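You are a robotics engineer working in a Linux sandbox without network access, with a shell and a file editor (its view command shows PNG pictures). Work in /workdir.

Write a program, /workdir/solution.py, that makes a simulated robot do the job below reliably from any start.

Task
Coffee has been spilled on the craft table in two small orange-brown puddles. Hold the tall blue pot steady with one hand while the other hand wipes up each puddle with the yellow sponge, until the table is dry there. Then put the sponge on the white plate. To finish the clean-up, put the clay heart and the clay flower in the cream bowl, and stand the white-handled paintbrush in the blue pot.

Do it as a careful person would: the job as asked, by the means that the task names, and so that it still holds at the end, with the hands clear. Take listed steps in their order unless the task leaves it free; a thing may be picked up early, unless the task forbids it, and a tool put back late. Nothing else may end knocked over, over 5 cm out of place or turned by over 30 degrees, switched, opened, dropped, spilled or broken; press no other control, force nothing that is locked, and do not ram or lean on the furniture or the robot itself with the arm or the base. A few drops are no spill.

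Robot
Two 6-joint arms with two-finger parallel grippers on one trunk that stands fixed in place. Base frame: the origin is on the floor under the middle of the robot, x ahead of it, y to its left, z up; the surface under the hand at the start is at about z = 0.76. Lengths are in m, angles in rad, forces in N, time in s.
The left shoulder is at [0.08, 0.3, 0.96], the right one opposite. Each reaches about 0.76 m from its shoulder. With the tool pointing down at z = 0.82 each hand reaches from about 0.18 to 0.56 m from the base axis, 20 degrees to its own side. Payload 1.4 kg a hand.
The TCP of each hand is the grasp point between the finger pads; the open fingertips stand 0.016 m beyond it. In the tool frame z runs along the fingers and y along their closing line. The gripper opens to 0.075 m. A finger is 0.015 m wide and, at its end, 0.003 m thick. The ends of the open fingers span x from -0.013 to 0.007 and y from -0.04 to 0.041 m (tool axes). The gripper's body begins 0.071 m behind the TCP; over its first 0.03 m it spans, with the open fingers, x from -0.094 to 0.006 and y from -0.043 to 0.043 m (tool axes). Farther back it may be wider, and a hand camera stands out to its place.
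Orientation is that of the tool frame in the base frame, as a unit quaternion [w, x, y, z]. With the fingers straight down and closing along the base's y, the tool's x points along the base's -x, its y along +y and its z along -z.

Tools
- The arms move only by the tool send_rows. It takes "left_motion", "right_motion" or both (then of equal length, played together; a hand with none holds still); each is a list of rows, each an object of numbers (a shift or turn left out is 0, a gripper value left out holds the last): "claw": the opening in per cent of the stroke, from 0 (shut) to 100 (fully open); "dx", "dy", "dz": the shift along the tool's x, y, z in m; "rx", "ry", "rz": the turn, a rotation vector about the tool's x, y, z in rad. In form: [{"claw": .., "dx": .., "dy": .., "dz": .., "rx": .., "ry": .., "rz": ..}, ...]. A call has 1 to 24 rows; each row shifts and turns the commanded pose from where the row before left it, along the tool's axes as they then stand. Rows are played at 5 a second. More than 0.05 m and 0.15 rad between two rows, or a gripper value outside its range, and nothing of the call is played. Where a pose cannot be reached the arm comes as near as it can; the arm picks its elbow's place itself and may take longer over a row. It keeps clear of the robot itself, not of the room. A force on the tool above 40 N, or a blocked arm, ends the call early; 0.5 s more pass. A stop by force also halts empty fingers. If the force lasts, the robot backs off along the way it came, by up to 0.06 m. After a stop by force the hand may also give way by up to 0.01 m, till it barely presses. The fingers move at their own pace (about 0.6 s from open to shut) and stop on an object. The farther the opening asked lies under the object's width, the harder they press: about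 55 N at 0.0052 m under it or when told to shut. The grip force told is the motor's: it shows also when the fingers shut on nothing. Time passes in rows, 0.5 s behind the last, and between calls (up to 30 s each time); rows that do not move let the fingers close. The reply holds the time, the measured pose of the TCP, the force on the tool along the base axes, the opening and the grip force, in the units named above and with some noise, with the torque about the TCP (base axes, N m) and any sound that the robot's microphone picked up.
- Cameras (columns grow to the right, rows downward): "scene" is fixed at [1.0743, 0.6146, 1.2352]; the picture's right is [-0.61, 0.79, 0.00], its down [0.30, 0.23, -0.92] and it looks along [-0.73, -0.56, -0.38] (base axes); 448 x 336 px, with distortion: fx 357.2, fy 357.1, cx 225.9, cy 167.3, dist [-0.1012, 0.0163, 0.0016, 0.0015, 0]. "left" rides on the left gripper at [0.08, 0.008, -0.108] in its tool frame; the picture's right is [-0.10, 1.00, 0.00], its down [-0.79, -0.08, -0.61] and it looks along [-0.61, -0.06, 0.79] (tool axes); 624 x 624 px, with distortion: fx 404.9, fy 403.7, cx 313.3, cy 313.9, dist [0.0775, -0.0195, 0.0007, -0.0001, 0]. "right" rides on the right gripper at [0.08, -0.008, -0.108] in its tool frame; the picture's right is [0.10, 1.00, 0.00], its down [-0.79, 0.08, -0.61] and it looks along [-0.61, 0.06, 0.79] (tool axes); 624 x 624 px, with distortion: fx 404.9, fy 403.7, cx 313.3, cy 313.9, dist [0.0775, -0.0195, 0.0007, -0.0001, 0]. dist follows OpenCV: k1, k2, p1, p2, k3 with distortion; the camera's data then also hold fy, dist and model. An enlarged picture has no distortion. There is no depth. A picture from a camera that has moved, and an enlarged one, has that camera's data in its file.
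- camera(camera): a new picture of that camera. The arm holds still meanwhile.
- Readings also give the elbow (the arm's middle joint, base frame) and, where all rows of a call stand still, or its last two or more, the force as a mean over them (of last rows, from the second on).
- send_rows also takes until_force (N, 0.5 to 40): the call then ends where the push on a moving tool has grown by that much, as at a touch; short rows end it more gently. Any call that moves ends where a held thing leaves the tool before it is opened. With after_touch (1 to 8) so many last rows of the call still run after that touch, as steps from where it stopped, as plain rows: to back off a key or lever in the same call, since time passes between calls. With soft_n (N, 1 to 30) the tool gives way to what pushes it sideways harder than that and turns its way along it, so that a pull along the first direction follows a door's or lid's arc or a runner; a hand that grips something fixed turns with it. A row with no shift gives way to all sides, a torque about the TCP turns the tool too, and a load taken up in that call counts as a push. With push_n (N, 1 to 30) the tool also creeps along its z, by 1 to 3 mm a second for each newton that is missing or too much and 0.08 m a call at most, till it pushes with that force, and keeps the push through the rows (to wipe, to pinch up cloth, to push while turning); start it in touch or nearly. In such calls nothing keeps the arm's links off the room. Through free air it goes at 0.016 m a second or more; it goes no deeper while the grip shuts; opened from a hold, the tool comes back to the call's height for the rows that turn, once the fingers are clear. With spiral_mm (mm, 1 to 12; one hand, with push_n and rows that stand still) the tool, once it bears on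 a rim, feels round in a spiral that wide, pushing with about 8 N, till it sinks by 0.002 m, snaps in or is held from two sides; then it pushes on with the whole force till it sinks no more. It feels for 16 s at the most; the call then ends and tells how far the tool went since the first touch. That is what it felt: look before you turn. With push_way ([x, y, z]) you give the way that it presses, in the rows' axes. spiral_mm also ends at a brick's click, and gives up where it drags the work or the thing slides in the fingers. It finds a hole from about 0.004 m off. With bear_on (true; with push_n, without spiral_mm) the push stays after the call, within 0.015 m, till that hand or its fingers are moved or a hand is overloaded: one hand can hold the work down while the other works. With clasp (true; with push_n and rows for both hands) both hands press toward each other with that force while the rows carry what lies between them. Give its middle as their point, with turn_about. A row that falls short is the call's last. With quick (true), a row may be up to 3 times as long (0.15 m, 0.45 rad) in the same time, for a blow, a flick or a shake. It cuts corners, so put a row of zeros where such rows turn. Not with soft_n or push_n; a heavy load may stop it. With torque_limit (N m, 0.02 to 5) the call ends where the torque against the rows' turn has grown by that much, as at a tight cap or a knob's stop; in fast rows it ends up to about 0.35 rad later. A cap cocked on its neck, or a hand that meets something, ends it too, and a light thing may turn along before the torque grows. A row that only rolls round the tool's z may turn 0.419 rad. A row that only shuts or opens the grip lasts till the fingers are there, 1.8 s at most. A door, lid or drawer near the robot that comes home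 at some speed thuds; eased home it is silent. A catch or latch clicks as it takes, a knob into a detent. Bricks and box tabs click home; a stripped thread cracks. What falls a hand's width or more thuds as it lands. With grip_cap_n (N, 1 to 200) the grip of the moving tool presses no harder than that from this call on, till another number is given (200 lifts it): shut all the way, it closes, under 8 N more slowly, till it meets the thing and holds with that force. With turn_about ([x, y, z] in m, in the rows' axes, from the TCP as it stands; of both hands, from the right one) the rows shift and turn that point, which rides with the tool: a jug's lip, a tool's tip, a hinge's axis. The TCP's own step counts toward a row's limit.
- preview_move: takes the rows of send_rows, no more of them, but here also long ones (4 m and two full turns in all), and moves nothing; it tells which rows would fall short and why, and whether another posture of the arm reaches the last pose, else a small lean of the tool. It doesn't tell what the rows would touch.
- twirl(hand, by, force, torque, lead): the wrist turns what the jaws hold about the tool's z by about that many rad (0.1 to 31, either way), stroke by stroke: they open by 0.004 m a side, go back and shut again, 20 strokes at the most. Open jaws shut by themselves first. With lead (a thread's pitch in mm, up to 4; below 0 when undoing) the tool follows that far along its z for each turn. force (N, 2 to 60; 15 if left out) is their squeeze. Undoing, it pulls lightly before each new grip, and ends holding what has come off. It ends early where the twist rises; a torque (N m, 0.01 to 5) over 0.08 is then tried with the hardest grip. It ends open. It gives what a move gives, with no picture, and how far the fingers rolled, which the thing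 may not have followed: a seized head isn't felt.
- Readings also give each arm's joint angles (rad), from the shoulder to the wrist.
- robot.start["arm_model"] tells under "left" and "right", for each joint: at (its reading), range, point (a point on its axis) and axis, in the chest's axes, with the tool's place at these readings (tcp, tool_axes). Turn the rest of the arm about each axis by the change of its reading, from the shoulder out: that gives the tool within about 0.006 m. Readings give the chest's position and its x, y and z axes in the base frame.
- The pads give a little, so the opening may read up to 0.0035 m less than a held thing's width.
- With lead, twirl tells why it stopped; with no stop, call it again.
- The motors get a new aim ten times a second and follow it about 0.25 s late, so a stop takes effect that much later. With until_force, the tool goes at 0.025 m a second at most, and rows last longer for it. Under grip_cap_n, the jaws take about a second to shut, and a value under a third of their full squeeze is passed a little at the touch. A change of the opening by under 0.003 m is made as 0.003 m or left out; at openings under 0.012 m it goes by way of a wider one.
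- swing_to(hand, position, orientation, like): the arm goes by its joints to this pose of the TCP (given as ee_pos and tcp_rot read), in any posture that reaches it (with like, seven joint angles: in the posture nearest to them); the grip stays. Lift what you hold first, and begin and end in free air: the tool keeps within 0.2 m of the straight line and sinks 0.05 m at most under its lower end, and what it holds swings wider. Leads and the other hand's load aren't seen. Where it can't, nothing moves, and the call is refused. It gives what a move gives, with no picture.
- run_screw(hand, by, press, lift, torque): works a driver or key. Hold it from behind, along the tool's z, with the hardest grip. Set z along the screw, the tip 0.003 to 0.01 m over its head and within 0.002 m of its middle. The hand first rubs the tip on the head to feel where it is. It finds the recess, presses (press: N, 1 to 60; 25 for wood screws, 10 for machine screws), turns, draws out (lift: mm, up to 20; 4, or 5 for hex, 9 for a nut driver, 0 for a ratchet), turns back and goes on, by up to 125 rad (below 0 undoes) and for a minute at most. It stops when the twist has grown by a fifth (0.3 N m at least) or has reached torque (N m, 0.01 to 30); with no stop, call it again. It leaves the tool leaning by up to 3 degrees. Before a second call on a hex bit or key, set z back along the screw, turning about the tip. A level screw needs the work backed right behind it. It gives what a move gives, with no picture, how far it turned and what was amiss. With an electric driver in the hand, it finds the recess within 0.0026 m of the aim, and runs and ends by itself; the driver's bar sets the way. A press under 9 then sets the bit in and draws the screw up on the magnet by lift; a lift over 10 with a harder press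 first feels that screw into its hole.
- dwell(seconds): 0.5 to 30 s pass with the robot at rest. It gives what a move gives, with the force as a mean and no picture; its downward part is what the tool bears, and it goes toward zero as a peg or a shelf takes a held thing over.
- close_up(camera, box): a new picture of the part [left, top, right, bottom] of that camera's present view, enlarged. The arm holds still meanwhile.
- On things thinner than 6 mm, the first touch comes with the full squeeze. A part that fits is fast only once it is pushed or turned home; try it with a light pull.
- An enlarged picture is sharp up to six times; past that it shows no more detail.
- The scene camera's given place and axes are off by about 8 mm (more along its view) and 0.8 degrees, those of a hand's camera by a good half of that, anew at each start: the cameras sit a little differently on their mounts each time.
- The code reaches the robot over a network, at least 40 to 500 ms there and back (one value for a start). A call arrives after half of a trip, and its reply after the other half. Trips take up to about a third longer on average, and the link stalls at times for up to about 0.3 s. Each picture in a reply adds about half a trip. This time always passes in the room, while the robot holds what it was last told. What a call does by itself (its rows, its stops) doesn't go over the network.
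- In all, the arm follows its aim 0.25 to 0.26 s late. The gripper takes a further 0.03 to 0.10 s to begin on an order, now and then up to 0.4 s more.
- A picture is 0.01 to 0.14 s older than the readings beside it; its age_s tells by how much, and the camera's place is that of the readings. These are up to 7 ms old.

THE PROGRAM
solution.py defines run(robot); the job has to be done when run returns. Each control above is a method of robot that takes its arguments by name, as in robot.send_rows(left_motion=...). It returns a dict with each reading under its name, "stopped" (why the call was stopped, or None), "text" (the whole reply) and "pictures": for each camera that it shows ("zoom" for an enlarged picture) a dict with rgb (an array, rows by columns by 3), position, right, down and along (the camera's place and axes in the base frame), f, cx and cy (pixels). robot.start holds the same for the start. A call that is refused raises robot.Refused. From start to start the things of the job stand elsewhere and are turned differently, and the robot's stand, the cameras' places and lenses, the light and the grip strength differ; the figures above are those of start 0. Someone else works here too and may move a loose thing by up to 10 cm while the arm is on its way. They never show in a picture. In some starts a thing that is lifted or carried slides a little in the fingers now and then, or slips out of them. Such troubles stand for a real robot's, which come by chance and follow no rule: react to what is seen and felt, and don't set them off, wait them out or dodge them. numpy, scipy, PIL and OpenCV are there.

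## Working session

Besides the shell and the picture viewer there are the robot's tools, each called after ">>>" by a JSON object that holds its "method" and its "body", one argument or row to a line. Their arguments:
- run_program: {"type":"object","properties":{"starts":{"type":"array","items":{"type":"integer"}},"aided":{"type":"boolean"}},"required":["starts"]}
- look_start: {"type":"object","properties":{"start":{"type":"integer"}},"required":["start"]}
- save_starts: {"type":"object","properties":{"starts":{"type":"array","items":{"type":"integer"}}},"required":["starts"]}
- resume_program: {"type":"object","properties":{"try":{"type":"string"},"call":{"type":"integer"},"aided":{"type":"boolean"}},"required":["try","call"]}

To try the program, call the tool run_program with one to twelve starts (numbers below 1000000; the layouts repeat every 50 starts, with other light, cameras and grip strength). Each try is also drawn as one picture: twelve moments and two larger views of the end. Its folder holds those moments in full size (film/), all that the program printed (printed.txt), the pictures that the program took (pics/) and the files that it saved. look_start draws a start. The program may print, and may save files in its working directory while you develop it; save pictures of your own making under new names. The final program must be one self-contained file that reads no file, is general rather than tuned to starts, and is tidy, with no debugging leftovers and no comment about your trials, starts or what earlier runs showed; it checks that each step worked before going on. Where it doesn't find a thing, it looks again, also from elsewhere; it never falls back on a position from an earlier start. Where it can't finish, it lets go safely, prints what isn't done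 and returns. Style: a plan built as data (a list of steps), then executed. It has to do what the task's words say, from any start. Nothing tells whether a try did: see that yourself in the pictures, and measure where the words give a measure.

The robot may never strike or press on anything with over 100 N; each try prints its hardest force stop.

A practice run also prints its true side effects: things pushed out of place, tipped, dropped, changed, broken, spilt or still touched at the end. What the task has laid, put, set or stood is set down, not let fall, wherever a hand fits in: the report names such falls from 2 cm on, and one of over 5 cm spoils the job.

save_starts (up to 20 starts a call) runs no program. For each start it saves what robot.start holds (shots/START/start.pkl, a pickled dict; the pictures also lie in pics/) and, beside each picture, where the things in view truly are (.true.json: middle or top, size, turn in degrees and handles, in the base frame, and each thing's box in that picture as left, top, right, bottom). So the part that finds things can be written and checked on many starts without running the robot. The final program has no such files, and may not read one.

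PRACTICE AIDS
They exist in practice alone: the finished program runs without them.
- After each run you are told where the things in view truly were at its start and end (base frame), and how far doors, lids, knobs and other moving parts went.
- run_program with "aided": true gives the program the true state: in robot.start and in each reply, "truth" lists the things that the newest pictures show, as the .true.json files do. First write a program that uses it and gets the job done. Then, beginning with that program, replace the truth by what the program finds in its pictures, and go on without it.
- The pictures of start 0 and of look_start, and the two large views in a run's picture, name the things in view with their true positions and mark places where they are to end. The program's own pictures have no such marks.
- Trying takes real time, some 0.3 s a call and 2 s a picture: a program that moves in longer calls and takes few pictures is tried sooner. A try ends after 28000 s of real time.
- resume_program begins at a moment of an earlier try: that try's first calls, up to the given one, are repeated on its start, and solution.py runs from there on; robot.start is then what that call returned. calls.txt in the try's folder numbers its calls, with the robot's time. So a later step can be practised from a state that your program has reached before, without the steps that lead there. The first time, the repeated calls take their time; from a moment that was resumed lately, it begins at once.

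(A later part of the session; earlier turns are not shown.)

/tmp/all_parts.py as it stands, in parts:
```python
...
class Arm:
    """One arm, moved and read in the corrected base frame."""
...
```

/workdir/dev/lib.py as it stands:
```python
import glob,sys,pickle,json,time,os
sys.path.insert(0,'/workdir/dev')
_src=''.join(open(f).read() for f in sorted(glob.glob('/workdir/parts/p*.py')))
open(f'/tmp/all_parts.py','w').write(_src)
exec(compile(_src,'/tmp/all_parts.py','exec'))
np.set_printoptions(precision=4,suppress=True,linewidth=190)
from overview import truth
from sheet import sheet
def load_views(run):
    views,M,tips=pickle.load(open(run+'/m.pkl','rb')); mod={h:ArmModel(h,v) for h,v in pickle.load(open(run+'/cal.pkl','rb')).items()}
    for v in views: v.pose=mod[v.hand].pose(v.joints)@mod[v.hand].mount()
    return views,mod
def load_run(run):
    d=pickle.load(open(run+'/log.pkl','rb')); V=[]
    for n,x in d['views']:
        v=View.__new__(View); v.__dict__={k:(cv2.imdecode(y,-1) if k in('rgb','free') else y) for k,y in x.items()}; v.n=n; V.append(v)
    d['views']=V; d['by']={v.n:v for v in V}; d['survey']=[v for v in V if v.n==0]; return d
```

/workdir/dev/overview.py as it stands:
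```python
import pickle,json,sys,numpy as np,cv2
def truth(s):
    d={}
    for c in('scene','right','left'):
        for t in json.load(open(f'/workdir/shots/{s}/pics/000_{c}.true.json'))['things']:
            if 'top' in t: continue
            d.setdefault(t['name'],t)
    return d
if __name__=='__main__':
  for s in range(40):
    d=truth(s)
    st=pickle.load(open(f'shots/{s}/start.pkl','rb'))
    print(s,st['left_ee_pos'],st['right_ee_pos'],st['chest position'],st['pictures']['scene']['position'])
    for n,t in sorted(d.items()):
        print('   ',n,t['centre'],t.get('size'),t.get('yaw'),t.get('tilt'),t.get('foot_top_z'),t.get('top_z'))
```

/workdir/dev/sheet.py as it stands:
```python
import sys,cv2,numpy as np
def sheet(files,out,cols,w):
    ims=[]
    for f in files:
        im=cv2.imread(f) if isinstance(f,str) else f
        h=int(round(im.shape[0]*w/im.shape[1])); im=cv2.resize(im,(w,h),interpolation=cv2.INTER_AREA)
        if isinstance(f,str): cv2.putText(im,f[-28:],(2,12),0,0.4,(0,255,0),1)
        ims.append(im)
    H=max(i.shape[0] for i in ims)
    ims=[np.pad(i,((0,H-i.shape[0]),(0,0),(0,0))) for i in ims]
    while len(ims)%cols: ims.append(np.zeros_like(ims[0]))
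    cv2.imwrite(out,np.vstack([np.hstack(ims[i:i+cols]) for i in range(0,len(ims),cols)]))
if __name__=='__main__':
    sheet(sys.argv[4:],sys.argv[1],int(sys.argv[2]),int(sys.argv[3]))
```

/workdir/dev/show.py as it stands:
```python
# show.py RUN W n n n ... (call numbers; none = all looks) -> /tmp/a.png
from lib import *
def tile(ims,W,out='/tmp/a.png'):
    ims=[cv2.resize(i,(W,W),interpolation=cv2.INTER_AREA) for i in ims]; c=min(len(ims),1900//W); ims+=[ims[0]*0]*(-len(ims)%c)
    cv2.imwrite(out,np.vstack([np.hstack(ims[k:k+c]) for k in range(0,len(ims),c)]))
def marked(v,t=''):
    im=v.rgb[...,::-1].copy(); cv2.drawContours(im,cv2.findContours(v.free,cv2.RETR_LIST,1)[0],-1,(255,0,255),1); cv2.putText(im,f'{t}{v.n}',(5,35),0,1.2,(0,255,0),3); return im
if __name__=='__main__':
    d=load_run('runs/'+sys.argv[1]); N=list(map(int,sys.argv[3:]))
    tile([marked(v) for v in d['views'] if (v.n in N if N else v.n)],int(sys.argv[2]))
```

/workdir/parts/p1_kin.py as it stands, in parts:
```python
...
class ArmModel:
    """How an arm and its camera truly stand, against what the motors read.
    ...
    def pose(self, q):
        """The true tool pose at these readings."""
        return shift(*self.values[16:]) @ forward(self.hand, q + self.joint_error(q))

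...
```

>>> {"method": "run_program", "body": {
  "starts": [66,78,68,54,88,80,63,81,50,52,57,58],
  "aided": true
}}

```text
start 66: the program ran to its end; ended at 715 s after 301 calls; force stops 0; side effects: none; picture: runs/014_start66/film.png
truly, at the start (base frame, m): brush pot middle [0.586, -0.099, 0.808], turned 167.0 degrees; sponge middle [0.545, 0.156, 0.776]; side plate middle [0.614, 0.373, 0.77], turned 64.0 degrees; clay heart middle [0.63, -0.274, 0.766], turned -139.0 degrees; cereal bowl middle [0.63, -0.413, 0.794], turned -78.0 degrees; clay flower middle [0.681, -0.13, 0.777], turned 180.0 degrees; flat paintbrush middle [0.446, -0.202, 0.764], turned -87.0 degrees; brush pot top [0.586, -0.099, 0.764], turned 167.0 degrees
truly, at the end (base frame, m): brush pot middle [0.549, -0.093, 0.808], turned 171.0 degrees; sponge middle [0.607, 0.371, 0.782]; side plate middle [0.614, 0.373, 0.77], turned 64.0 degrees; cereal bowl middle [0.628, -0.413, 0.794], turned -77.0 degrees; clay flower middle [0.632, -0.416, 0.798], turned 133.0 degrees; flat paintbrush middle [0.57, -0.093, 0.845], turned -7.0 degrees; brush pot top [0.549, -0.093, 0.764], turned 171.0 degrees; right table drawer middle [0.629, -0.34, 0.653], slid to 0.0 (shut 0.0, open 0.33)
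truly, parts that move: left table drawer slides from 0 (shut) to 330 (open) mm: 0 at the start, 0 to 0 on the way, 0 at the end; right table drawer slides from 0 (shut) to 330 (open) mm: 0 at the start, 0 to 0 on the way, 0 at the end; silver bottle flip lid turns from 0 (shut) to 150 (open) degrees: -0 at the start, -0 to -0 on the way, -0 at the end; raw sienna bottle flip lid turns from 0 (shut) to 150 (open) degrees: 0 at the start, 0 to 0 on the way, 0 at the end
take the sponge: the sponge is not seen where it was
put the clay flower in the bowl: the fingers did not get round the flower
All done.
cpu 91

start 78: the program ran to its end; ended at 545 s after 221 calls; force stops 0; side effects: none; picture: runs/014_start78/film.png
truly, at the start (base frame, m): brush pot middle [0.534, -0.178, 0.808], turned 159.0 degrees; sponge middle [0.513, 0.094, 0.776]; side plate middle [0.547, 0.363, 0.77], turned 114.0 degrees; clay heart middle [0.596, -0.322, 0.766], turned -152.0 degrees; cereal bowl middle [0.571, -0.454, 0.794], turned 174.0 degrees; clay flower middle [0.631, -0.18, 0.777], turned 180.0 degrees; flat paintbrush middle [0.404, -0.286, 0.764], turned 70.0 degrees; brush pot top [0.534, -0.178, 0.764], turned 159.0 degrees
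truly, at the end (base frame, m): brush pot middle [0.507, -0.182, 0.808], turned 142.0 degrees; sponge middle [0.542, 0.364, 0.782]; side plate middle [0.547, 0.363, 0.77], turned 114.0 degrees; cereal bowl middle [0.571, -0.455, 0.794], turned 174.0 degrees; clay flower middle [0.572, -0.457, 0.798], turned 87.0 degrees; flat paintbrush middle [0.5, -0.162, 0.845], turned 105.0 degrees; brush pot top [0.507, -0.182, 0.764], turned 142.0 degrees; right table drawer middle [0.579, -0.39, 0.653], slid to 0.0 (shut 0.0, open 0.33)
truly, parts that move: left table drawer slides from 0 (shut) to 330 (open) mm: 0 at the start, 0 to 0 on the way, 0 at the end; right table drawer slides from 0 (shut) to 330 (open) mm: 0 at the start, 0 to 0 on the way, 0 at the end; silver bottle flip lid turns from 0 (shut) to 150 (open) degrees: -0 at the start, -0 to -0 on the way, -0 at the end; raw sienna bottle flip lid turns from 0 (shut) to 150 (open) degrees: 0 at the start, 0 to 0 on the way, 0 at the end; snow white bottle flip lid turns from 0 (shut) to 150 (open) degrees: -0 at the start, -0 to -0 on the way, -0 at the end
put the clay heart in the bowl: the heart is not seen where it was
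put the clay flower in the bowl: stopped in row 9 (right hand): the held thing left the tool; the commanded pose is now the measured one
stand the paintbrush in the pot: the brush did not come up
All done.
cpu 61

start 68: the program ran to its end; ended at 429 s after 203 calls; force stops 0; side effects: none; picture: runs/014_start68/film.png
truly, at the start (base frame, m): brush pot middle [0.507, -0.073, 0.808], turned 69.0 degrees; sponge middle [0.492, 0.183, 0.776]; side plate middle [0.544, 0.421, 0.77], turned 11.0 degrees; clay heart middle [0.592, -0.185, 0.766], turned 9.0 degrees; cereal bowl middle [0.588, -0.353, 0.794], turned -75.0 degrees; clay flower middle [0.625, -0.015, 0.777], turned 69.0 degrees; flat paintbrush middle [0.423, -0.267, 0.764], turned 97.0 degrees; brush pot top [0.507, -0.073, 0.764], turned 69.0 degrees
truly, at the end (base frame, m): brush pot middle [0.507, -0.074, 0.808], turned 71.0 degrees; sponge middle [0.537, 0.42, 0.782]; side plate middle [0.544, 0.421, 0.77], turned 11.0 degrees; cereal bowl middle [0.588, -0.353, 0.794], turned -75.0 degrees; clay flower middle [0.59, -0.353, 0.798], turned 75.0 degrees; flat paintbrush middle [0.504, -0.095, 0.845], turned -94.0 degrees; brush pot top [0.507, -0.074, 0.764], turned 71.0 degrees; fine paintbrush middle [0.48, -0.683, 0.764], turned -89.0 degrees; left table drawer middle [0.58, 0.43, 0.653], slid to 0.0 (shut 0.0, open 0.33); red paint dish middle [0.6, -0.58, 0.773], turned 180.0 degrees; right table drawer middle [0.579, -0.29, 0.653], slid to 0.0 (shut 0.0, open 0.33)
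truly, parts that move: left table drawer slides from 0 (shut) to 330 (open) mm: 0 at the start, 0 to 0 on the way, 0 at the end; right table drawer slides from 0 (shut) to 330 (open) mm: 0 at the start, 0 to 0 on the way, 0 at the end; silver bottle flip lid turns from 0 (shut) to 150 (open) degrees: -0 at the start, -0 to -0 on the way, -0 at the end; raw sienna bottle flip lid turns from 0 (shut) to 150 (open) degrees: 0 at the start, 0 to 0 on the way, 0 at the end
put the clay heart in the bowl: stopped in row 7 (right hand): the held thing left the tool; the commanded pose is now the measured one
stand the paintbrush in the pot: the brush is not seen where it was
All done.
cpu 53

start 54: the program ran to its end; ended at 556 s after 273 calls; force stops 0; side effects: none; picture: runs/014_start54/film.png
truly, at the start (base frame, m): brush pot middle [0.472, -0.16, 0.808], turned 76.0 degrees; sponge middle [0.481, 0.134, 0.776]; side plate middle [0.465, 0.313, 0.77], turned -169.0 degrees; clay heart middle [0.64, -0.225, 0.766], turned 180.0 degrees; cereal bowl middle [0.487, -0.366, 0.794], turned 86.0 degrees; clay flower middle [0.631, -0.13, 0.777], turned 180.0 degrees; flat paintbrush middle [0.563, -0.124, 0.764], turned 88.0 degrees; brush pot top [0.472, -0.16, 0.764], turned 76.0 degrees; fine paintbrush middle [0.48, -0.733, 0.764], turned -89.0 degrees
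truly, at the end (base frame, m): brush pot middle [0.476, -0.159, 0.808], turned 67.0 degrees; sponge middle [0.464, 0.312, 0.782]; side plate middle [0.465, 0.313, 0.77], turned -169.0 degrees; clay heart middle [0.488, -0.364, 0.774], turned -152.0 degrees; cereal bowl middle [0.487, -0.366, 0.794], turned 87.0 degrees; clay flower middle [0.489, -0.37, 0.798], turned 165.0 degrees; flat paintbrush middle [0.485, -0.178, 0.845], turned -58.0 degrees; brush pot top [0.476, -0.159, 0.764], turned 67.0 degrees; right table drawer middle [0.579, -0.34, 0.653], slid to 0.0 (shut 0.0, open 0.33)
truly, parts that move: left table drawer slides from 0 (shut) to 330 (open) mm: 0 at the start, 0 to 0 on the way, 0 at the end; right table drawer slides from 0 (shut) to 330 (open) mm: 0 at the start, 0 to 0 on the way, 0 at the end; silver bottle flip lid turns from 0 (shut) to 150 (open) degrees: -0 at the start, -0 to -0 on the way, -0 at the end; raw sienna bottle flip lid turns from 0 (shut) to 150 (open) degrees: 0 at the start, 0 to 0 on the way, 0 at the end; snow white bottle flip lid turns from 0 (shut) to 150 (open) degrees: -0 at the start, -0 to -0 on the way, -0 at the end
take the sponge: stopped in row 4 (left hand): the held thing left the tool; the commanded pose is now the measured one
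wipe the puddles dry: stopped in row 5 (left hand): the held thing left the tool; the commanded pose is now the measured one
wipe the puddles dry: stopped in row 5 (left hand): the held thing left the tool; the commanded pose is now the measured one
wipe the puddles dry: stopped in row 5 (left hand): the held thing left the tool; the commanded pose is now the measured one
wipe the puddles dry: stopped in row 16 (left hand): the held thing left the tool; the commanded pose is now the measured one
wipe the puddles dry: stopped in row 3 (left hand): the held thing left the tool; the commanded pose is now the measured one
wipe the puddles dry: stopped in row 5 (left hand): the held thing left the tool; the commanded pose is now the measured one
wipe the puddles dry: stopped in row 16 (left hand): the held thing left the tool; the commanded pose is now the measured one
wipe the puddles dry: stopped in row 3 (left hand): the held thing left the tool; the commanded pose is now the measured one
put down what is held: stopped in row 1 (left hand): the held thing left the tool; the commanded pose is now the measured one
put down what is held: stopped in row 3 (left hand): the held thing left the tool; the commanded pose is now the measured one
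Not done: wipe the puddles dry
cpu 54

start 88: the program ran to its end; ended at 559 s after 261 calls; force stops 0; side effects: none; picture: runs/014_start88/film.png
truly, at the start (base frame, m): brush pot middle [0.563, -0.092, 0.808], turned 180.0 degrees; sponge middle [0.534, 0.138, 0.776]; side plate middle [0.554, 0.414, 0.77], turned -147.0 degrees; clay heart middle [0.69, -0.225, 0.766], turned 180.0 degrees; cereal bowl middle [0.595, -0.422, 0.794], turned 102.0 degrees; clay flower middle [0.658, -0.133, 0.777], turned -13.0 degrees; flat paintbrush middle [0.603, -0.299, 0.764], turned 1.0 degrees; brush pot top [0.563, -0.092, 0.764], turned 180.0 degrees
truly, at the end (base frame, m): brush pot middle [0.546, -0.091, 0.808], turned 176.0 degrees; sponge middle [0.554, 0.414, 0.782]; side plate middle [0.554, 0.414, 0.77], turned -147.0 degrees; cereal bowl middle [0.595, -0.422, 0.794], turned 102.0 degrees; clay flower middle [0.594, -0.422, 0.798], turned -49.0 degrees; flat paintbrush middle [0.567, -0.093, 0.845], turned -8.0 degrees; brush pot top [0.546, -0.091, 0.764], turned 176.0 degrees
truly, parts that move: left table drawer slides from 0 (shut) to 330 (open) mm: 0 at the start, 0 to 0 on the way, 0 at the end; right table drawer slides from 0 (shut) to 330 (open) mm: 0 at the start, 0 to 0 on the way, 0 at the end; raw sienna bottle flip lid turns from 0 (shut) to 150 (open) degrees: 0 at the start, 0 to 0 on the way, 0 at the end; silver bottle flip lid turns from 0 (shut) to 150 (open) degrees: -0 at the start, -0 to -0 on the way, -0 at the end; stone taupe bottle flip lid turns from 0 (shut) to 150 (open) degrees: -0 at the start, -0 to -0 on the way, -0 at the end; snow white bottle flip lid turns from 0 (shut) to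 150 (open) degrees: -0 at the start, -0 to -0 on the way, -0 at the end
take the sponge: stopped in row 5 (left hand): the held thing left the tool; the commanded pose is now the measured one
hold the pot steady: the pot is not seen where it was
hold the pot steady: the sponge cannot be brought there in this grasp
hold the pot steady: stopped in row 3 (left hand): the held thing left the tool; the commanded pose is now the measured one
stand the paintbrush in the pot: the brush is not seen where it was
All done.
cpu 67

start 80: the program ran to its end; ended at 476 s after 223 calls; force stops 0; side effects: none; picture: runs/014_start80/film.png
truly, at the start (base frame, m): brush pot middle [0.536, -0.139, 0.808], turned 83.0 degrees; sponge middle [0.488, 0.092, 0.776]; side plate middle [0.565, 0.341, 0.77], turned -66.0 degrees; clay heart middle [0.625, -0.318, 0.766], turned 76.0 degrees; cereal bowl middle [0.518, -0.472, 0.794], turned 137.0 degrees; clay flower middle [0.631, -0.18, 0.777], turned 180.0 degrees; flat paintbrush middle [0.418, -0.257, 0.764], turned -1.0 degrees; brush pot top [0.536, -0.139, 0.764], turned 83.0 degrees
truly, at the end (base frame, m): brush pot middle [0.525, -0.138, 0.808], turned 85.0 degrees; sponge middle [0.564, 0.341, 0.782]; side plate middle [0.565, 0.341, 0.77], turned -66.0 degrees; clay heart middle [0.523, -0.475, 0.774], turned 47.0 degrees; cereal bowl middle [0.518, -0.472, 0.794], turned 137.0 degrees; clay flower middle [0.52, -0.475, 0.798], turned 134.0 degrees; flat paintbrush middle [0.533, -0.118, 0.845], turned 62.0 degrees; brush pot top [0.525, -0.138, 0.764], turned 85.0 degrees; right table drawer middle [0.579, -0.39, 0.653], slid to 0.0 (shut 0.0, open 0.33)
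truly, parts that move: left table drawer slides from 0 (shut) to 330 (open) mm: 0 at the start, 0 to 0 on the way, 0 at the end; right table drawer slides from 0 (shut) to 330 (open) mm: 0 at the start, 0 to 0 on the way, 0 at the end; silver bottle flip lid turns from 0 (shut) to 150 (open) degrees: -0 at the start, -0 to -0 on the way, -0 at the end; raw sienna bottle flip lid turns from 0 (shut) to 150 (open) degrees: 0 at the start, 0 to 0 on the way, 0 at the end; snow white bottle flip lid turns from 0 (shut) to 150 (open) degrees: -0 at the start, -0 to -0 on the way, -0 at the end
hold the pot steady: the pot is not seen where it was
hold the pot steady: the sponge cannot be brought there in this grasp
All done.
cpu 67

start 63: the program ran to its end; ended at 519 s after 203 calls; force stops 0; side effects: none; picture: runs/014_start63/film.png
truly, at the start (base frame, m): brush pot middle [0.544, -0.135, 0.808], turned 77.0 degrees; sponge middle [0.549, 0.126, 0.776]; side plate middle [0.478, 0.426, 0.77], turned 5.0 degrees; clay heart middle [0.69, -0.225, 0.766], turned 180.0 degrees; cereal bowl middle [0.515, -0.345, 0.794], turned 80.0 degrees; clay flower middle [0.679, -0.022, 0.777], turned -74.0 degrees; flat paintbrush middle [0.537, -0.218, 0.764], turned 180.0 degrees; brush pot top [0.544, -0.135, 0.764], turned 77.0 degrees
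truly, at the end (base frame, m): brush pot middle [0.55, -0.133, 0.808], turned 68.0 degrees; sponge middle [0.467, 0.439, 0.782]; side plate middle [0.478, 0.426, 0.77], turned 5.0 degrees; cereal bowl middle [0.515, -0.345, 0.794], turned 80.0 degrees; clay flower middle [0.516, -0.344, 0.798], turned -49.0 degrees; flat paintbrush middle [0.532, -0.12, 0.845], turned 135.0 degrees; brush pot top [0.55, -0.133, 0.764], turned 68.0 degrees
truly, parts that move: left table drawer slides from 0 (shut) to 330 (open) mm: 0 at the start, 0 to 0 on the way, 0 at the end; right table drawer slides from 0 (shut) to 330 (open) mm: 0 at the start, 0 to 0 on the way, 0 at the end; silver bottle flip lid turns from 0 (shut) to 150 (open) degrees: -0 at the start, -0 to -0 on the way, -0 at the end; raw sienna bottle flip lid turns from 0 (shut) to 150 (open) degrees: 0 at the start, 0 to 0 on the way, 0 at the end
put the sponge on the plate: the plate is not seen where it was
stand the paintbrush in the pot: the brush is not seen where it was
All done.
cpu 53

start 81: the program ran to its end; ended at 538 s after 243 calls; force stops 0; side effects: clay heart on the floor; bowl broken; clay heart was dropped, not set down; clay heart was let fall 91 cm into its place; picture: runs/014_start81/film.png
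truly, at the start (base frame, m): brush pot middle [0.518, -0.048, 0.808], turned -81.0 degrees; sponge middle [0.544, 0.201, 0.776]; side plate middle [0.514, 0.471, 0.77], turned -42.0 degrees; clay heart middle [0.69, -0.175, 0.766], turned 180.0 degrees; cereal bowl middle [0.512, -0.366, 0.794], turned -127.0 degrees; clay flower middle [0.641, -0.057, 0.777], turned 175.0 degrees; flat paintbrush middle [0.546, -0.156, 0.764], turned -171.0 degrees; brush pot top [0.518, -0.048, 0.764], turned -81.0 degrees
truly, at the end (base frame, m): brush pot middle [0.527, -0.043, 0.808], turned -94.0 degrees; sponge middle [0.507, 0.472, 0.782]; side plate middle [0.514, 0.471, 0.77], turned -42.0 degrees; cereal bowl middle [-137.988, -6.847, -59.97], turned 176.0 degrees; clay flower middle [0.641, -0.057, 0.777], turned 175.0 degrees; flat paintbrush middle [0.527, -0.021, 0.845], turned 98.0 degrees; brush pot top [0.527, -0.043, 0.764], turned -94.0 degrees
truly, parts that move: left table drawer slides from 0 (shut) to 330 (open) mm: 0 at the start, 0 to 0 on the way, 0 at the end; right table drawer slides from 0 (shut) to 330 (open) mm: 0 at the start, 0 to 0 on the way, 0 at the end; silver bottle flip lid turns from 0 (shut) to 150 (open) degrees: -0 at the start, -0 to -0 on the way, -0 at the end; raw sienna bottle flip lid turns from 0 (shut) to 150 (open) degrees: 0 at the start, 0 to 0 on the way, 0 at the end
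put the clay heart in the bowl: the heart is not seen in its place
put the clay heart in the bowl: the heart is nowhere to be seen
put the clay flower in the bowl: the bowl is nowhere to be seen
stand the paintbrush in the pot: the brush is not seen where it was
Not done: put the clay heart in the bowl; put the clay flower in the bowl
cpu 66

start 50: the program ran to its end; ended at 366 s after 179 calls; force stops 0; side effects: none; picture: runs/014_start50/film.png
truly, at the start (base frame, m): brush pot middle [0.402, -0.208, 0.808], turned 84.0 degrees; sponge middle [0.461, 0.083, 0.776]; side plate middle [0.417, 0.313, 0.77], turned 26.0 degrees; clay heart middle [0.59, -0.275, 0.766], turned 180.0 degrees; cereal bowl middle [0.439, -0.463, 0.794], turned -68.0 degrees; clay flower middle [0.556, -0.115, 0.777], turned -118.0 degrees; flat paintbrush middle [0.397, -0.325, 0.764], turned 177.0 degrees; brush pot top [0.402, -0.208, 0.764], turned 84.0 degrees; fine paintbrush middle [0.43, -0.783, 0.764], turned -89.0 degrees; red paint dish middle [0.55, -0.68, 0.773], turned 180.0 degrees
truly, at the end (base frame, m): brush pot middle [0.407, -0.213, 0.808], turned 72.0 degrees; sponge middle [0.412, 0.316, 0.782]; side plate middle [0.417, 0.313, 0.77], turned 26.0 degrees; clay heart middle [0.441, -0.464, 0.774], turned 150.0 degrees; cereal bowl middle [0.438, -0.463, 0.794], turned -68.0 degrees; clay flower middle [0.439, -0.469, 0.798], turned -136.0 degrees; flat paintbrush middle [0.42, -0.229, 0.845], turned -46.0 degrees; brush pot top [0.407, -0.213, 0.764], turned 72.0 degrees; right table drawer middle [0.529, -0.39, 0.653], slid to 0.0 (shut 0.0, open 0.33)
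truly, parts that move: right table drawer slides from 0 (shut) to 330 (open) mm: 0 at the start, 0 to 0 on the way, 0 at the end; silver bottle flip lid turns from 0 (shut) to 150 (open) degrees: -0 at the start, -0 to -0 on the way, -0 at the end; raw sienna bottle flip lid turns from 0 (shut) to 150 (open) degrees: 0 at the start, 0 to 0 on the way, 0 at the end
All done.
cpu 49

start 52: the program ran to its end; ended at 472 s after 194 calls; force stops 0; side effects: none; picture: runs/014_start52/film.png
truly, at the start (base frame, m): brush pot middle [0.467, -0.101, 0.808], turned -35.0 degrees; sponge middle [0.463, 0.148, 0.776]; side plate middle [0.492, 0.347, 0.77], turned 157.0 degrees; clay heart middle [0.59, -0.225, 0.766], turned 180.0 degrees; cereal bowl middle [0.518, -0.438, 0.794], turned 139.0 degrees; clay flower middle [0.57, -0.067, 0.777], turned -178.0 degrees; flat paintbrush middle [0.358, -0.163, 0.764], turned -86.0 degrees; brush pot top [0.467, -0.101, 0.764], turned -35.0 degrees
truly, at the end (base frame, m): brush pot middle [0.472, -0.095, 0.808], turned -45.0 degrees; sponge middle [0.486, 0.347, 0.782]; side plate middle [0.492, 0.347, 0.77], turned 157.0 degrees; cereal bowl middle [0.518, -0.438, 0.794], turned 139.0 degrees; clay flower middle [0.519, -0.44, 0.798], turned 90.0 degrees; flat paintbrush middle [0.481, -0.076, 0.845], turned 61.0 degrees; brush pot top [0.472, -0.095, 0.764], turned -45.0 degrees; right table drawer middle [0.529, -0.34, 0.653], slid to 0.0 (shut 0.0, open 0.33); left table drawer middle [0.53, 0.38, 0.653], slid to 0.0 (shut 0.0, open 0.33); red paint dish middle [0.55, -0.63, 0.773], turned 180.0 degrees; fine paintbrush middle [0.43, -0.733, 0.764], turned -89.0 degrees
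truly, parts that move: left table drawer slides from 0 (shut) to 330 (open) mm: 0 at the start, 0 to 0 on the way, 0 at the end; right table drawer slides from 0 (shut) to 330 (open) mm: 0 at the start, 0 to 0 on the way, 0 at the end; silver bottle flip lid turns from 0 (shut) to 150 (open) degrees: -0 at the start, -0 to -0 on the way, -0 at the end; raw sienna bottle flip lid turns from 0 (shut) to 150 (open) degrees: 0 at the start, 0 to 0 on the way, 0 at the end; snow white bottle flip lid turns from 0 (shut) to 150 (open) degrees: -0 at the start, -0 to -0 on the way, -0 at the end
All done.
cpu 52

start 57: the program did not end by itself; ended at 104 s after 40 calls; force stops 0; side effects: sponge is still touched; picture: runs/014_start57/film.png
truly, at the start (base frame, m): brush pot middle [0.426, -0.12, 0.808], turned -148.0 degrees; sponge middle [0.498, 0.14, 0.776]; side plate middle [0.582, 0.338, 0.77], turned 84.0 degrees; clay heart middle [0.604, -0.283, 0.766], turned -175.0 degrees; cereal bowl middle [0.521, -0.453, 0.794], turned -16.0 degrees; clay flower middle [0.629, -0.037, 0.777], turned 52.0 degrees; flat paintbrush middle [0.532, -0.142, 0.764], turned 107.0 degrees; brush pot top [0.426, -0.12, 0.764], turned -148.0 degrees
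truly, at the end (base frame, m): brush pot middle [0.426, -0.12, 0.808], turned -148.0 degrees; sponge middle [0.47, 0.141, 0.837]; side plate middle [0.582, 0.338, 0.77], turned 84.0 degrees; clay heart middle [0.604, -0.283, 0.766], turned -175.0 degrees; cereal bowl middle [0.521, -0.453, 0.794], turned -16.0 degrees; clay flower middle [0.629, -0.037, 0.777], turned 52.0 degrees; flat paintbrush middle [0.532, -0.142, 0.764], turned 107.0 degrees; brush pot top [0.426, -0.12, 0.764], turned -148.0 degrees; water pot middle [0.793, 0.034, 0.8], turned 180.0 degrees; tea biscuit middle [0.825, 0.188, 0.792], turned 177.0 degrees; tea biscuit middle [0.832, 0.172, 0.79], turned 177.0 degrees; tea biscuit middle [0.843, 0.195, 0.789], turned 177.0 degrees; tea biscuit middle [0.855, 0.209, 0.788], turned 177.0 degrees; grape middle [0.864, 0.149, 0.806], turned 180.0 degrees; grape middle [0.867, 0.116, 0.807], turned 180.0 degrees; grape middle [0.87, 0.162, 0.788], turned 180.0 degrees
truly, parts that move: left table drawer slides from 0 (shut) to 330 (open) mm: 0 at the start, 0 to 0 on the way, 0 at the end; right table drawer slides from 0 (shut) to 330 (open) mm: 0 at the start, 0 to 0 on the way, 0 at the end; silver bottle flip lid turns from 0 (shut) to 150 (open) degrees: -0 at the start, -0 to -0 on the way, -0 at the end

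start 58: the program ran to its end; ended at 236 s after 86 calls; force stops 0; side effects: none; picture: runs/014_start58/film.png
truly, at the start (base frame, m): brush pot middle [0.52, -0.106, 0.808], turned -37.0 degrees; sponge middle [0.548, 0.14, 0.776]; side plate middle [0.581, 0.423, 0.77], turned -53.0 degrees; clay heart middle [0.683, -0.211, 0.766], turned -38.0 degrees; cereal bowl middle [0.561, -0.377, 0.794], turned 166.0 degrees; clay flower middle [0.665, -0.065, 0.777], turned -114.0 degrees; flat paintbrush middle [0.472, -0.222, 0.764], turned 27.0 degrees; brush pot top [0.52, -0.106, 0.764], turned -37.0 degrees
truly, at the end (base frame, m): brush pot middle [0.52, -0.106, 0.808], turned -37.0 degrees; sponge middle [0.548, 0.14, 0.776]; side plate middle [0.581, 0.423, 0.77], turned -53.0 degrees; clay heart middle [0.683, -0.211, 0.766], turned -38.0 degrees; cereal bowl middle [0.561, -0.377, 0.794], turned 166.0 degrees; clay flower middle [0.665, -0.065, 0.777], turned -114.0 degrees; flat paintbrush middle [0.472, -0.222, 0.764], turned 27.0 degrees; brush pot top [0.52, -0.106, 0.764], turned -37.0 degrees
truly, parts that move: left table drawer slides from 0 (shut) to 330 (open) mm: 0 at the start, 0 to 0 on the way, 0 at the end; right table drawer slides from 0 (shut) to 330 (open) mm: 0 at the start, 0 to 0 on the way, 0 at the end
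look over the table: the two puddles are not seen
look over the table: the two puddles are not seen
look over the table: the two puddles are not seen
Not done: look over the table; take the sponge; hold the pot steady; wipe the puddles dry; let go of the pot; put the sponge on the plate; put the clay heart in the bowl; put the clay flower in the bowl; stand the paintbrush in the pot
cpu 104
```

```bash
cd /workdir; ls -l --time-style=full-iso runs/014_*/trace.txt | awk '{print $7,$9}' | cut -c1-8,19-; ls runs/014_start57; tail -4 runs/014_start57/calls.txt | cut -c1-200; cat runs/014_start57/printed.txt; awk '/put the clay heart/{f=1} f' runs/014_start81/trace.txt | head -30 | cut -c1-160
```

```text
03:17:21 runs/014_start50/trace.txt
03:23:25 runs/014_start52/trace.txt
03:27:22 runs/014_start54/trace.txt
03:06:29 runs/014_start58/trace.txt
03:25:10 runs/014_start63/trace.txt
03:24:41 runs/014_start66/trace.txt
03:15:33 runs/014_start68/trace.txt
03:20:16 runs/014_start78/trace.txt
03:22:06 runs/014_start80/trace.txt
03:26:13 runs/014_start81/trace.txt
03:27:00 runs/014_start88/trace.txt
calls.txt
film
film.png
pics
printed.txt
solution.py
37 98.3 s send_rows
38 99.7 s send_rows
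39 102.4 s send_rows
40 103.7 s dwell
[103] STEP put the clay heart in the bowl
[104] grasp heart right w54 tilt40 c1.9 [ 0.013 -0.002]
[108]    see heart(0.687,-0.179,-179) s0.89 v1.00
[112]    see heart(0.687,-0.180,-179) s0.83 v1.00
[116]    held w54.0 F27.1
[117]    inhand heart [0. 3. 3.] tilt 2 1 w 0.054 at [ 0.659 -0.171  0.82 ]
[119]    inhand heart [-2.  6.  6.] tilt 13 12 w 0.054 at [ 0.513 -0.364  0.863]
[120]    see bowl(0.512,-0.369,0) s0.84 v0.68
[122]    see bowl(0.514,-0.366,0) s0.72 v0.64
[124]    see bowl(0.516,-0.366,0) s0.83 v0.51
[125]      slide miss [ 0.2 -1.1  3.7]
[126]    inhand heart [-3.  2.  4.] tilt 2 12 w 0.054 at [ 0.513 -0.364  0.775]
[126]      slide miss [-1.3 -0.8  1.6]
[127]      slide miss [-1.  -0.2  6.2]
[129]    TRUTH moved heart [ 0.513 -0.364  0.774] [ 0.499 -0.36   0.836] -124.0 4
[129]    TRUTH moved bowl [ 0.512 -0.367  0.794] [ 0.5   -0.363  0.856] -127.0 4
[130]    TRUTH moved heart [ 0.499 -0.36   0.836] [ 0.481 -0.336  0.866] -100.0 29
[130]    TRUTH moved bowl [ 0.5   -0.363  0.856] [ 0.483 -0.33   0.886] -100.0 29
[131]    see heart(0.495,-0.277,21) s0.26 v0.92
[132]    TRUTH moved heart [ 0.481 -0.336  0.866] [ 0.471 -0.348  0.857] -71.0 29
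[132]    TRUTH moved bowl [ 0.483 -0.33   0.886] [ 0.47  -0.342  0.876] -71.0 29
[133]    see heart(0.572,-0.259,101) s0.62 v0.75
[134]    TRUTH moved heart [ 0.471 -0.348  0.857] [ 0.478 -0.336  0.862] -100.0 30
[134]    TRUTH moved bowl [ 0.47  -0.342  0.876] [ 0.479 -0.331  0.882] -99.0 30
[135]    see heart(0.491,-0.276,16) s0.25 v0.93
[136]    TRUTH moved heart [ 0.478 -0.336  0.862] [ 0.469 -0.348  0.855] -71.0 30
[136]    TRUTH moved bowl [ 0.479 -0.331  0.882] [ 0.468 -0.342  0.875] -71.0 30
[137]    see heart(0.569,-0.258,102) s0.63 v0.74
put the clay heart in the bowl: the heart is not seen in its place
[138]    TRUTH moved heart [ 0.469 -0.348  0.855] [ 0.494 -0.37   0.858] 144.0 29
```

View /workdir/runs/014_start81/film.png

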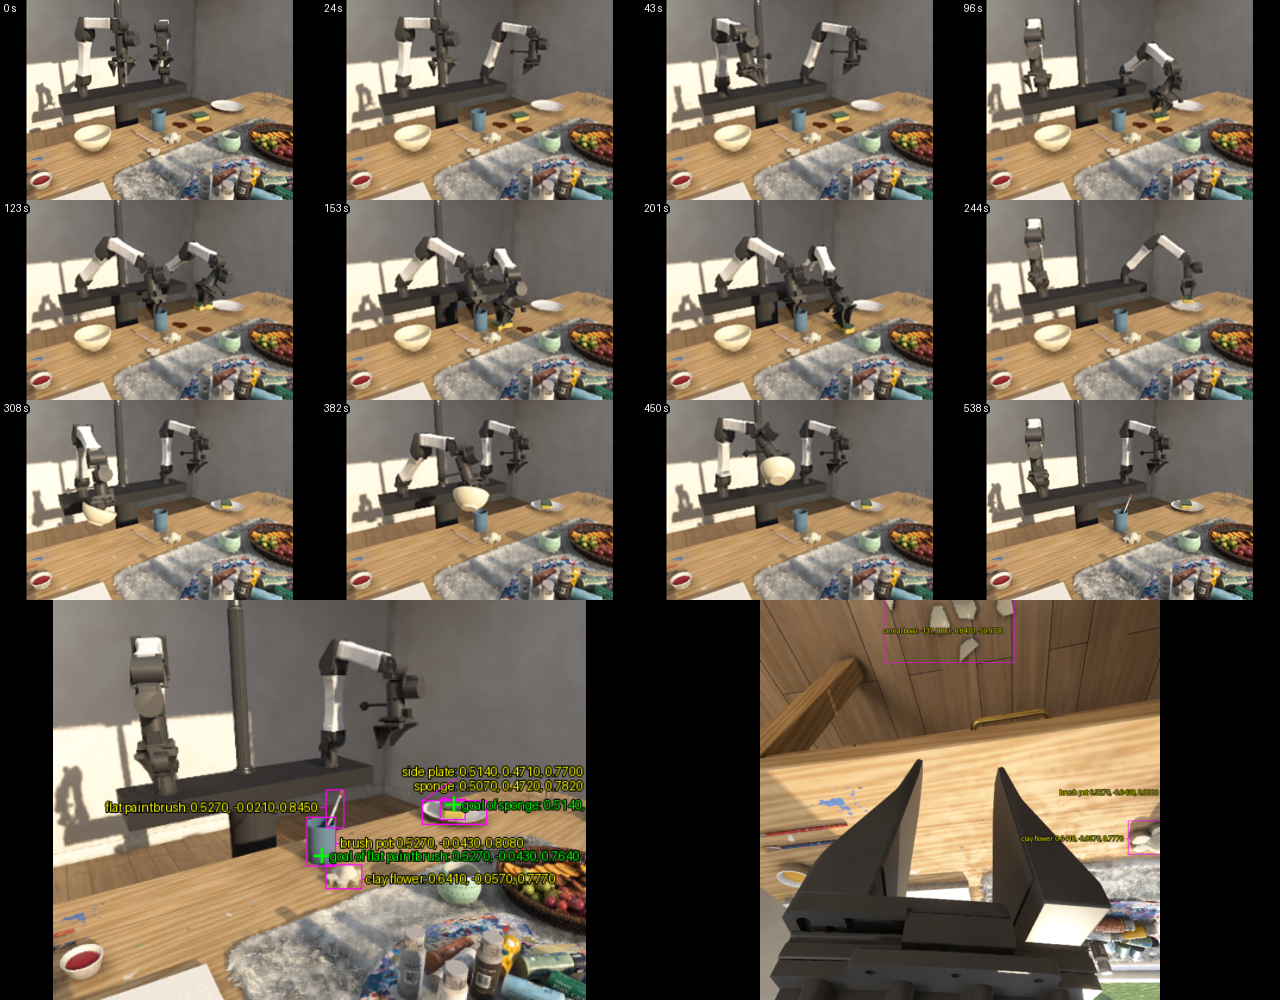

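```bash
cd /workdir && cat > dev/calls.py <<'E'
# calls.py RUN hand a b
from lib import *
d=load_run('runs/'+sys.argv[1]); h=sys.argv[2]
for k in range(int(sys.argv[3])-1,int(sys.argv[4])):
    n,kw,r=d['log'][k]
    if n=='camera': print(k+1,n,kw); continue
    m=kw.get(h+'_motion')
    class R: start=r
    a=Arm(R,h); a.model=ArmModel(h,d['cal'][h])
    print(k+1,n,(f"claw {m[0]['claw']*.75:.1f}" if 'claw' in m[0] else len(m)) if m else '','w',r[h+'_grip_width'],'F',r[h+'_finger_force'],a.pose[:3,3],'z',a.pose[:3,2].round(2),'f',r[h+'_wrist_force'],(r['stopped'] or '')[:50],[l for l in r['text'].split('\n') if 'sound' in l or 'hear' in l])
E
python3 dev/calls.py 014_start81 right 123 132; echo; grep -n "slide miss" runs/014_start50/trace.txt | sed -n 3,5p; python3 dev/calls.py 014_start50 right 116 123; python3 - <<'E'
import sys; sys.path.insert(0,'dev')
from show import *
d=load_run('runs/014_start81'); tile([marked(d['by'][n]) for n in(122,124,131)],624)
E
```

```text
123 send_rows 3 w 0.054 F 27.8 [ 0.5083 -0.3777  0.8263] z [ 0.34  0.32 -0.88] f [-0.1, -0.6, 1.5]  []
124 camera {'camera': 'right'}
125 send_rows 5 w 0.054 F 27.5 [ 0.5067 -0.3777  0.798 ] z [ 0.34  0.32 -0.88] f [-2.2, -0.3, 3.0]  []
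126 send_rows 2 w 0.054 F 26.9 [ 0.5052 -0.3774  0.791 ] z [ 0.33  0.33 -0.88] f [-7.8, 1.0, 6.1]  []
127 send_rows 1 w 0.054 F 26.8 [ 0.5056 -0.3768  0.7905] z [ 0.33  0.33 -0.88] f [-7.7, 1.0, 7.1]  []
128 send_rows claw 63.8 w 0.0613 F 0.0 [ 0.5057 -0.3765  0.79  ] z [ 0.33  0.33 -0.88] f [-6.2, 0.1, 6.4]  []
129 send_rows 11 w 0.0613 F 0.1 [ 0.4941 -0.3743  0.8544] z [ 0.27  0.34 -0.9 ] f [0.7, -0.2, -7.5]  []
130 send_rows 12 w 0.0613 F 0.0 [ 0.4829 -0.3468  0.8898] z [ 0.21 -0.01 -0.98] f [-0.5, 0.1, -1.5]  []
131 camera {'camera': 'right'}
132 send_rows 7 w 0.0613 F 0.1 [ 0.4764 -0.3603  0.8807] z [ 0.17  0.09 -0.98] f [5.5, 0.2, -3.6]  []

37:[91]      slide miss [ 0.8 -1.   4.8]
50:[115]      slide miss [0.  1.3 3.7]
51:[116]      slide miss [-1.   1.9  2.3]
116 send_rows 2 w 0.0519 F 26.1 [ 0.4289 -0.4633  0.7917] z [ 0.   -0.25 -0.97] f [-1.9, 1.6, 4.7]  []
117 send_rows 1 w 0.0519 F 27.4 [ 0.4288 -0.464   0.7911] z [ 0.   -0.25 -0.97] f [-2.6, 1.2, 7.6]  []
118 send_rows claw 60.8 w 0.0609 F 0.0 [ 0.4331 -0.4648  0.7899] z [ 0.02 -0.25 -0.97] f [-1.1, 1.6, 7.3]  []
119 send_rows 11 w 0.0609 F 0.1 [ 0.427  -0.4614  0.8673] z [-0.01 -0.24 -0.97] f [-1.1, 1.3, -3.4]  []
120 send_rows 7 w 0.0609 F 0.0 [ 0.4332 -0.4832  0.8999] z [-0.01 -0.01 -1.  ] f [-4.0, 3.6, -0.9]  []
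121 camera {'camera': 'right'}
122 send_rows 18 w 0.0609 F 0.0 [ 0.3004 -0.3605  0.9786] z [ 0.07 -0.02 -1.  ] f [2.4, -0.7, 0.7]  []
123 send_rows 24 w 0.0609 F 0.0 [ 0.5398 -0.117   0.8466] z [ 0.48 -0.11 -0.87] f [-6.2, -3.0, 0.0]  []
```

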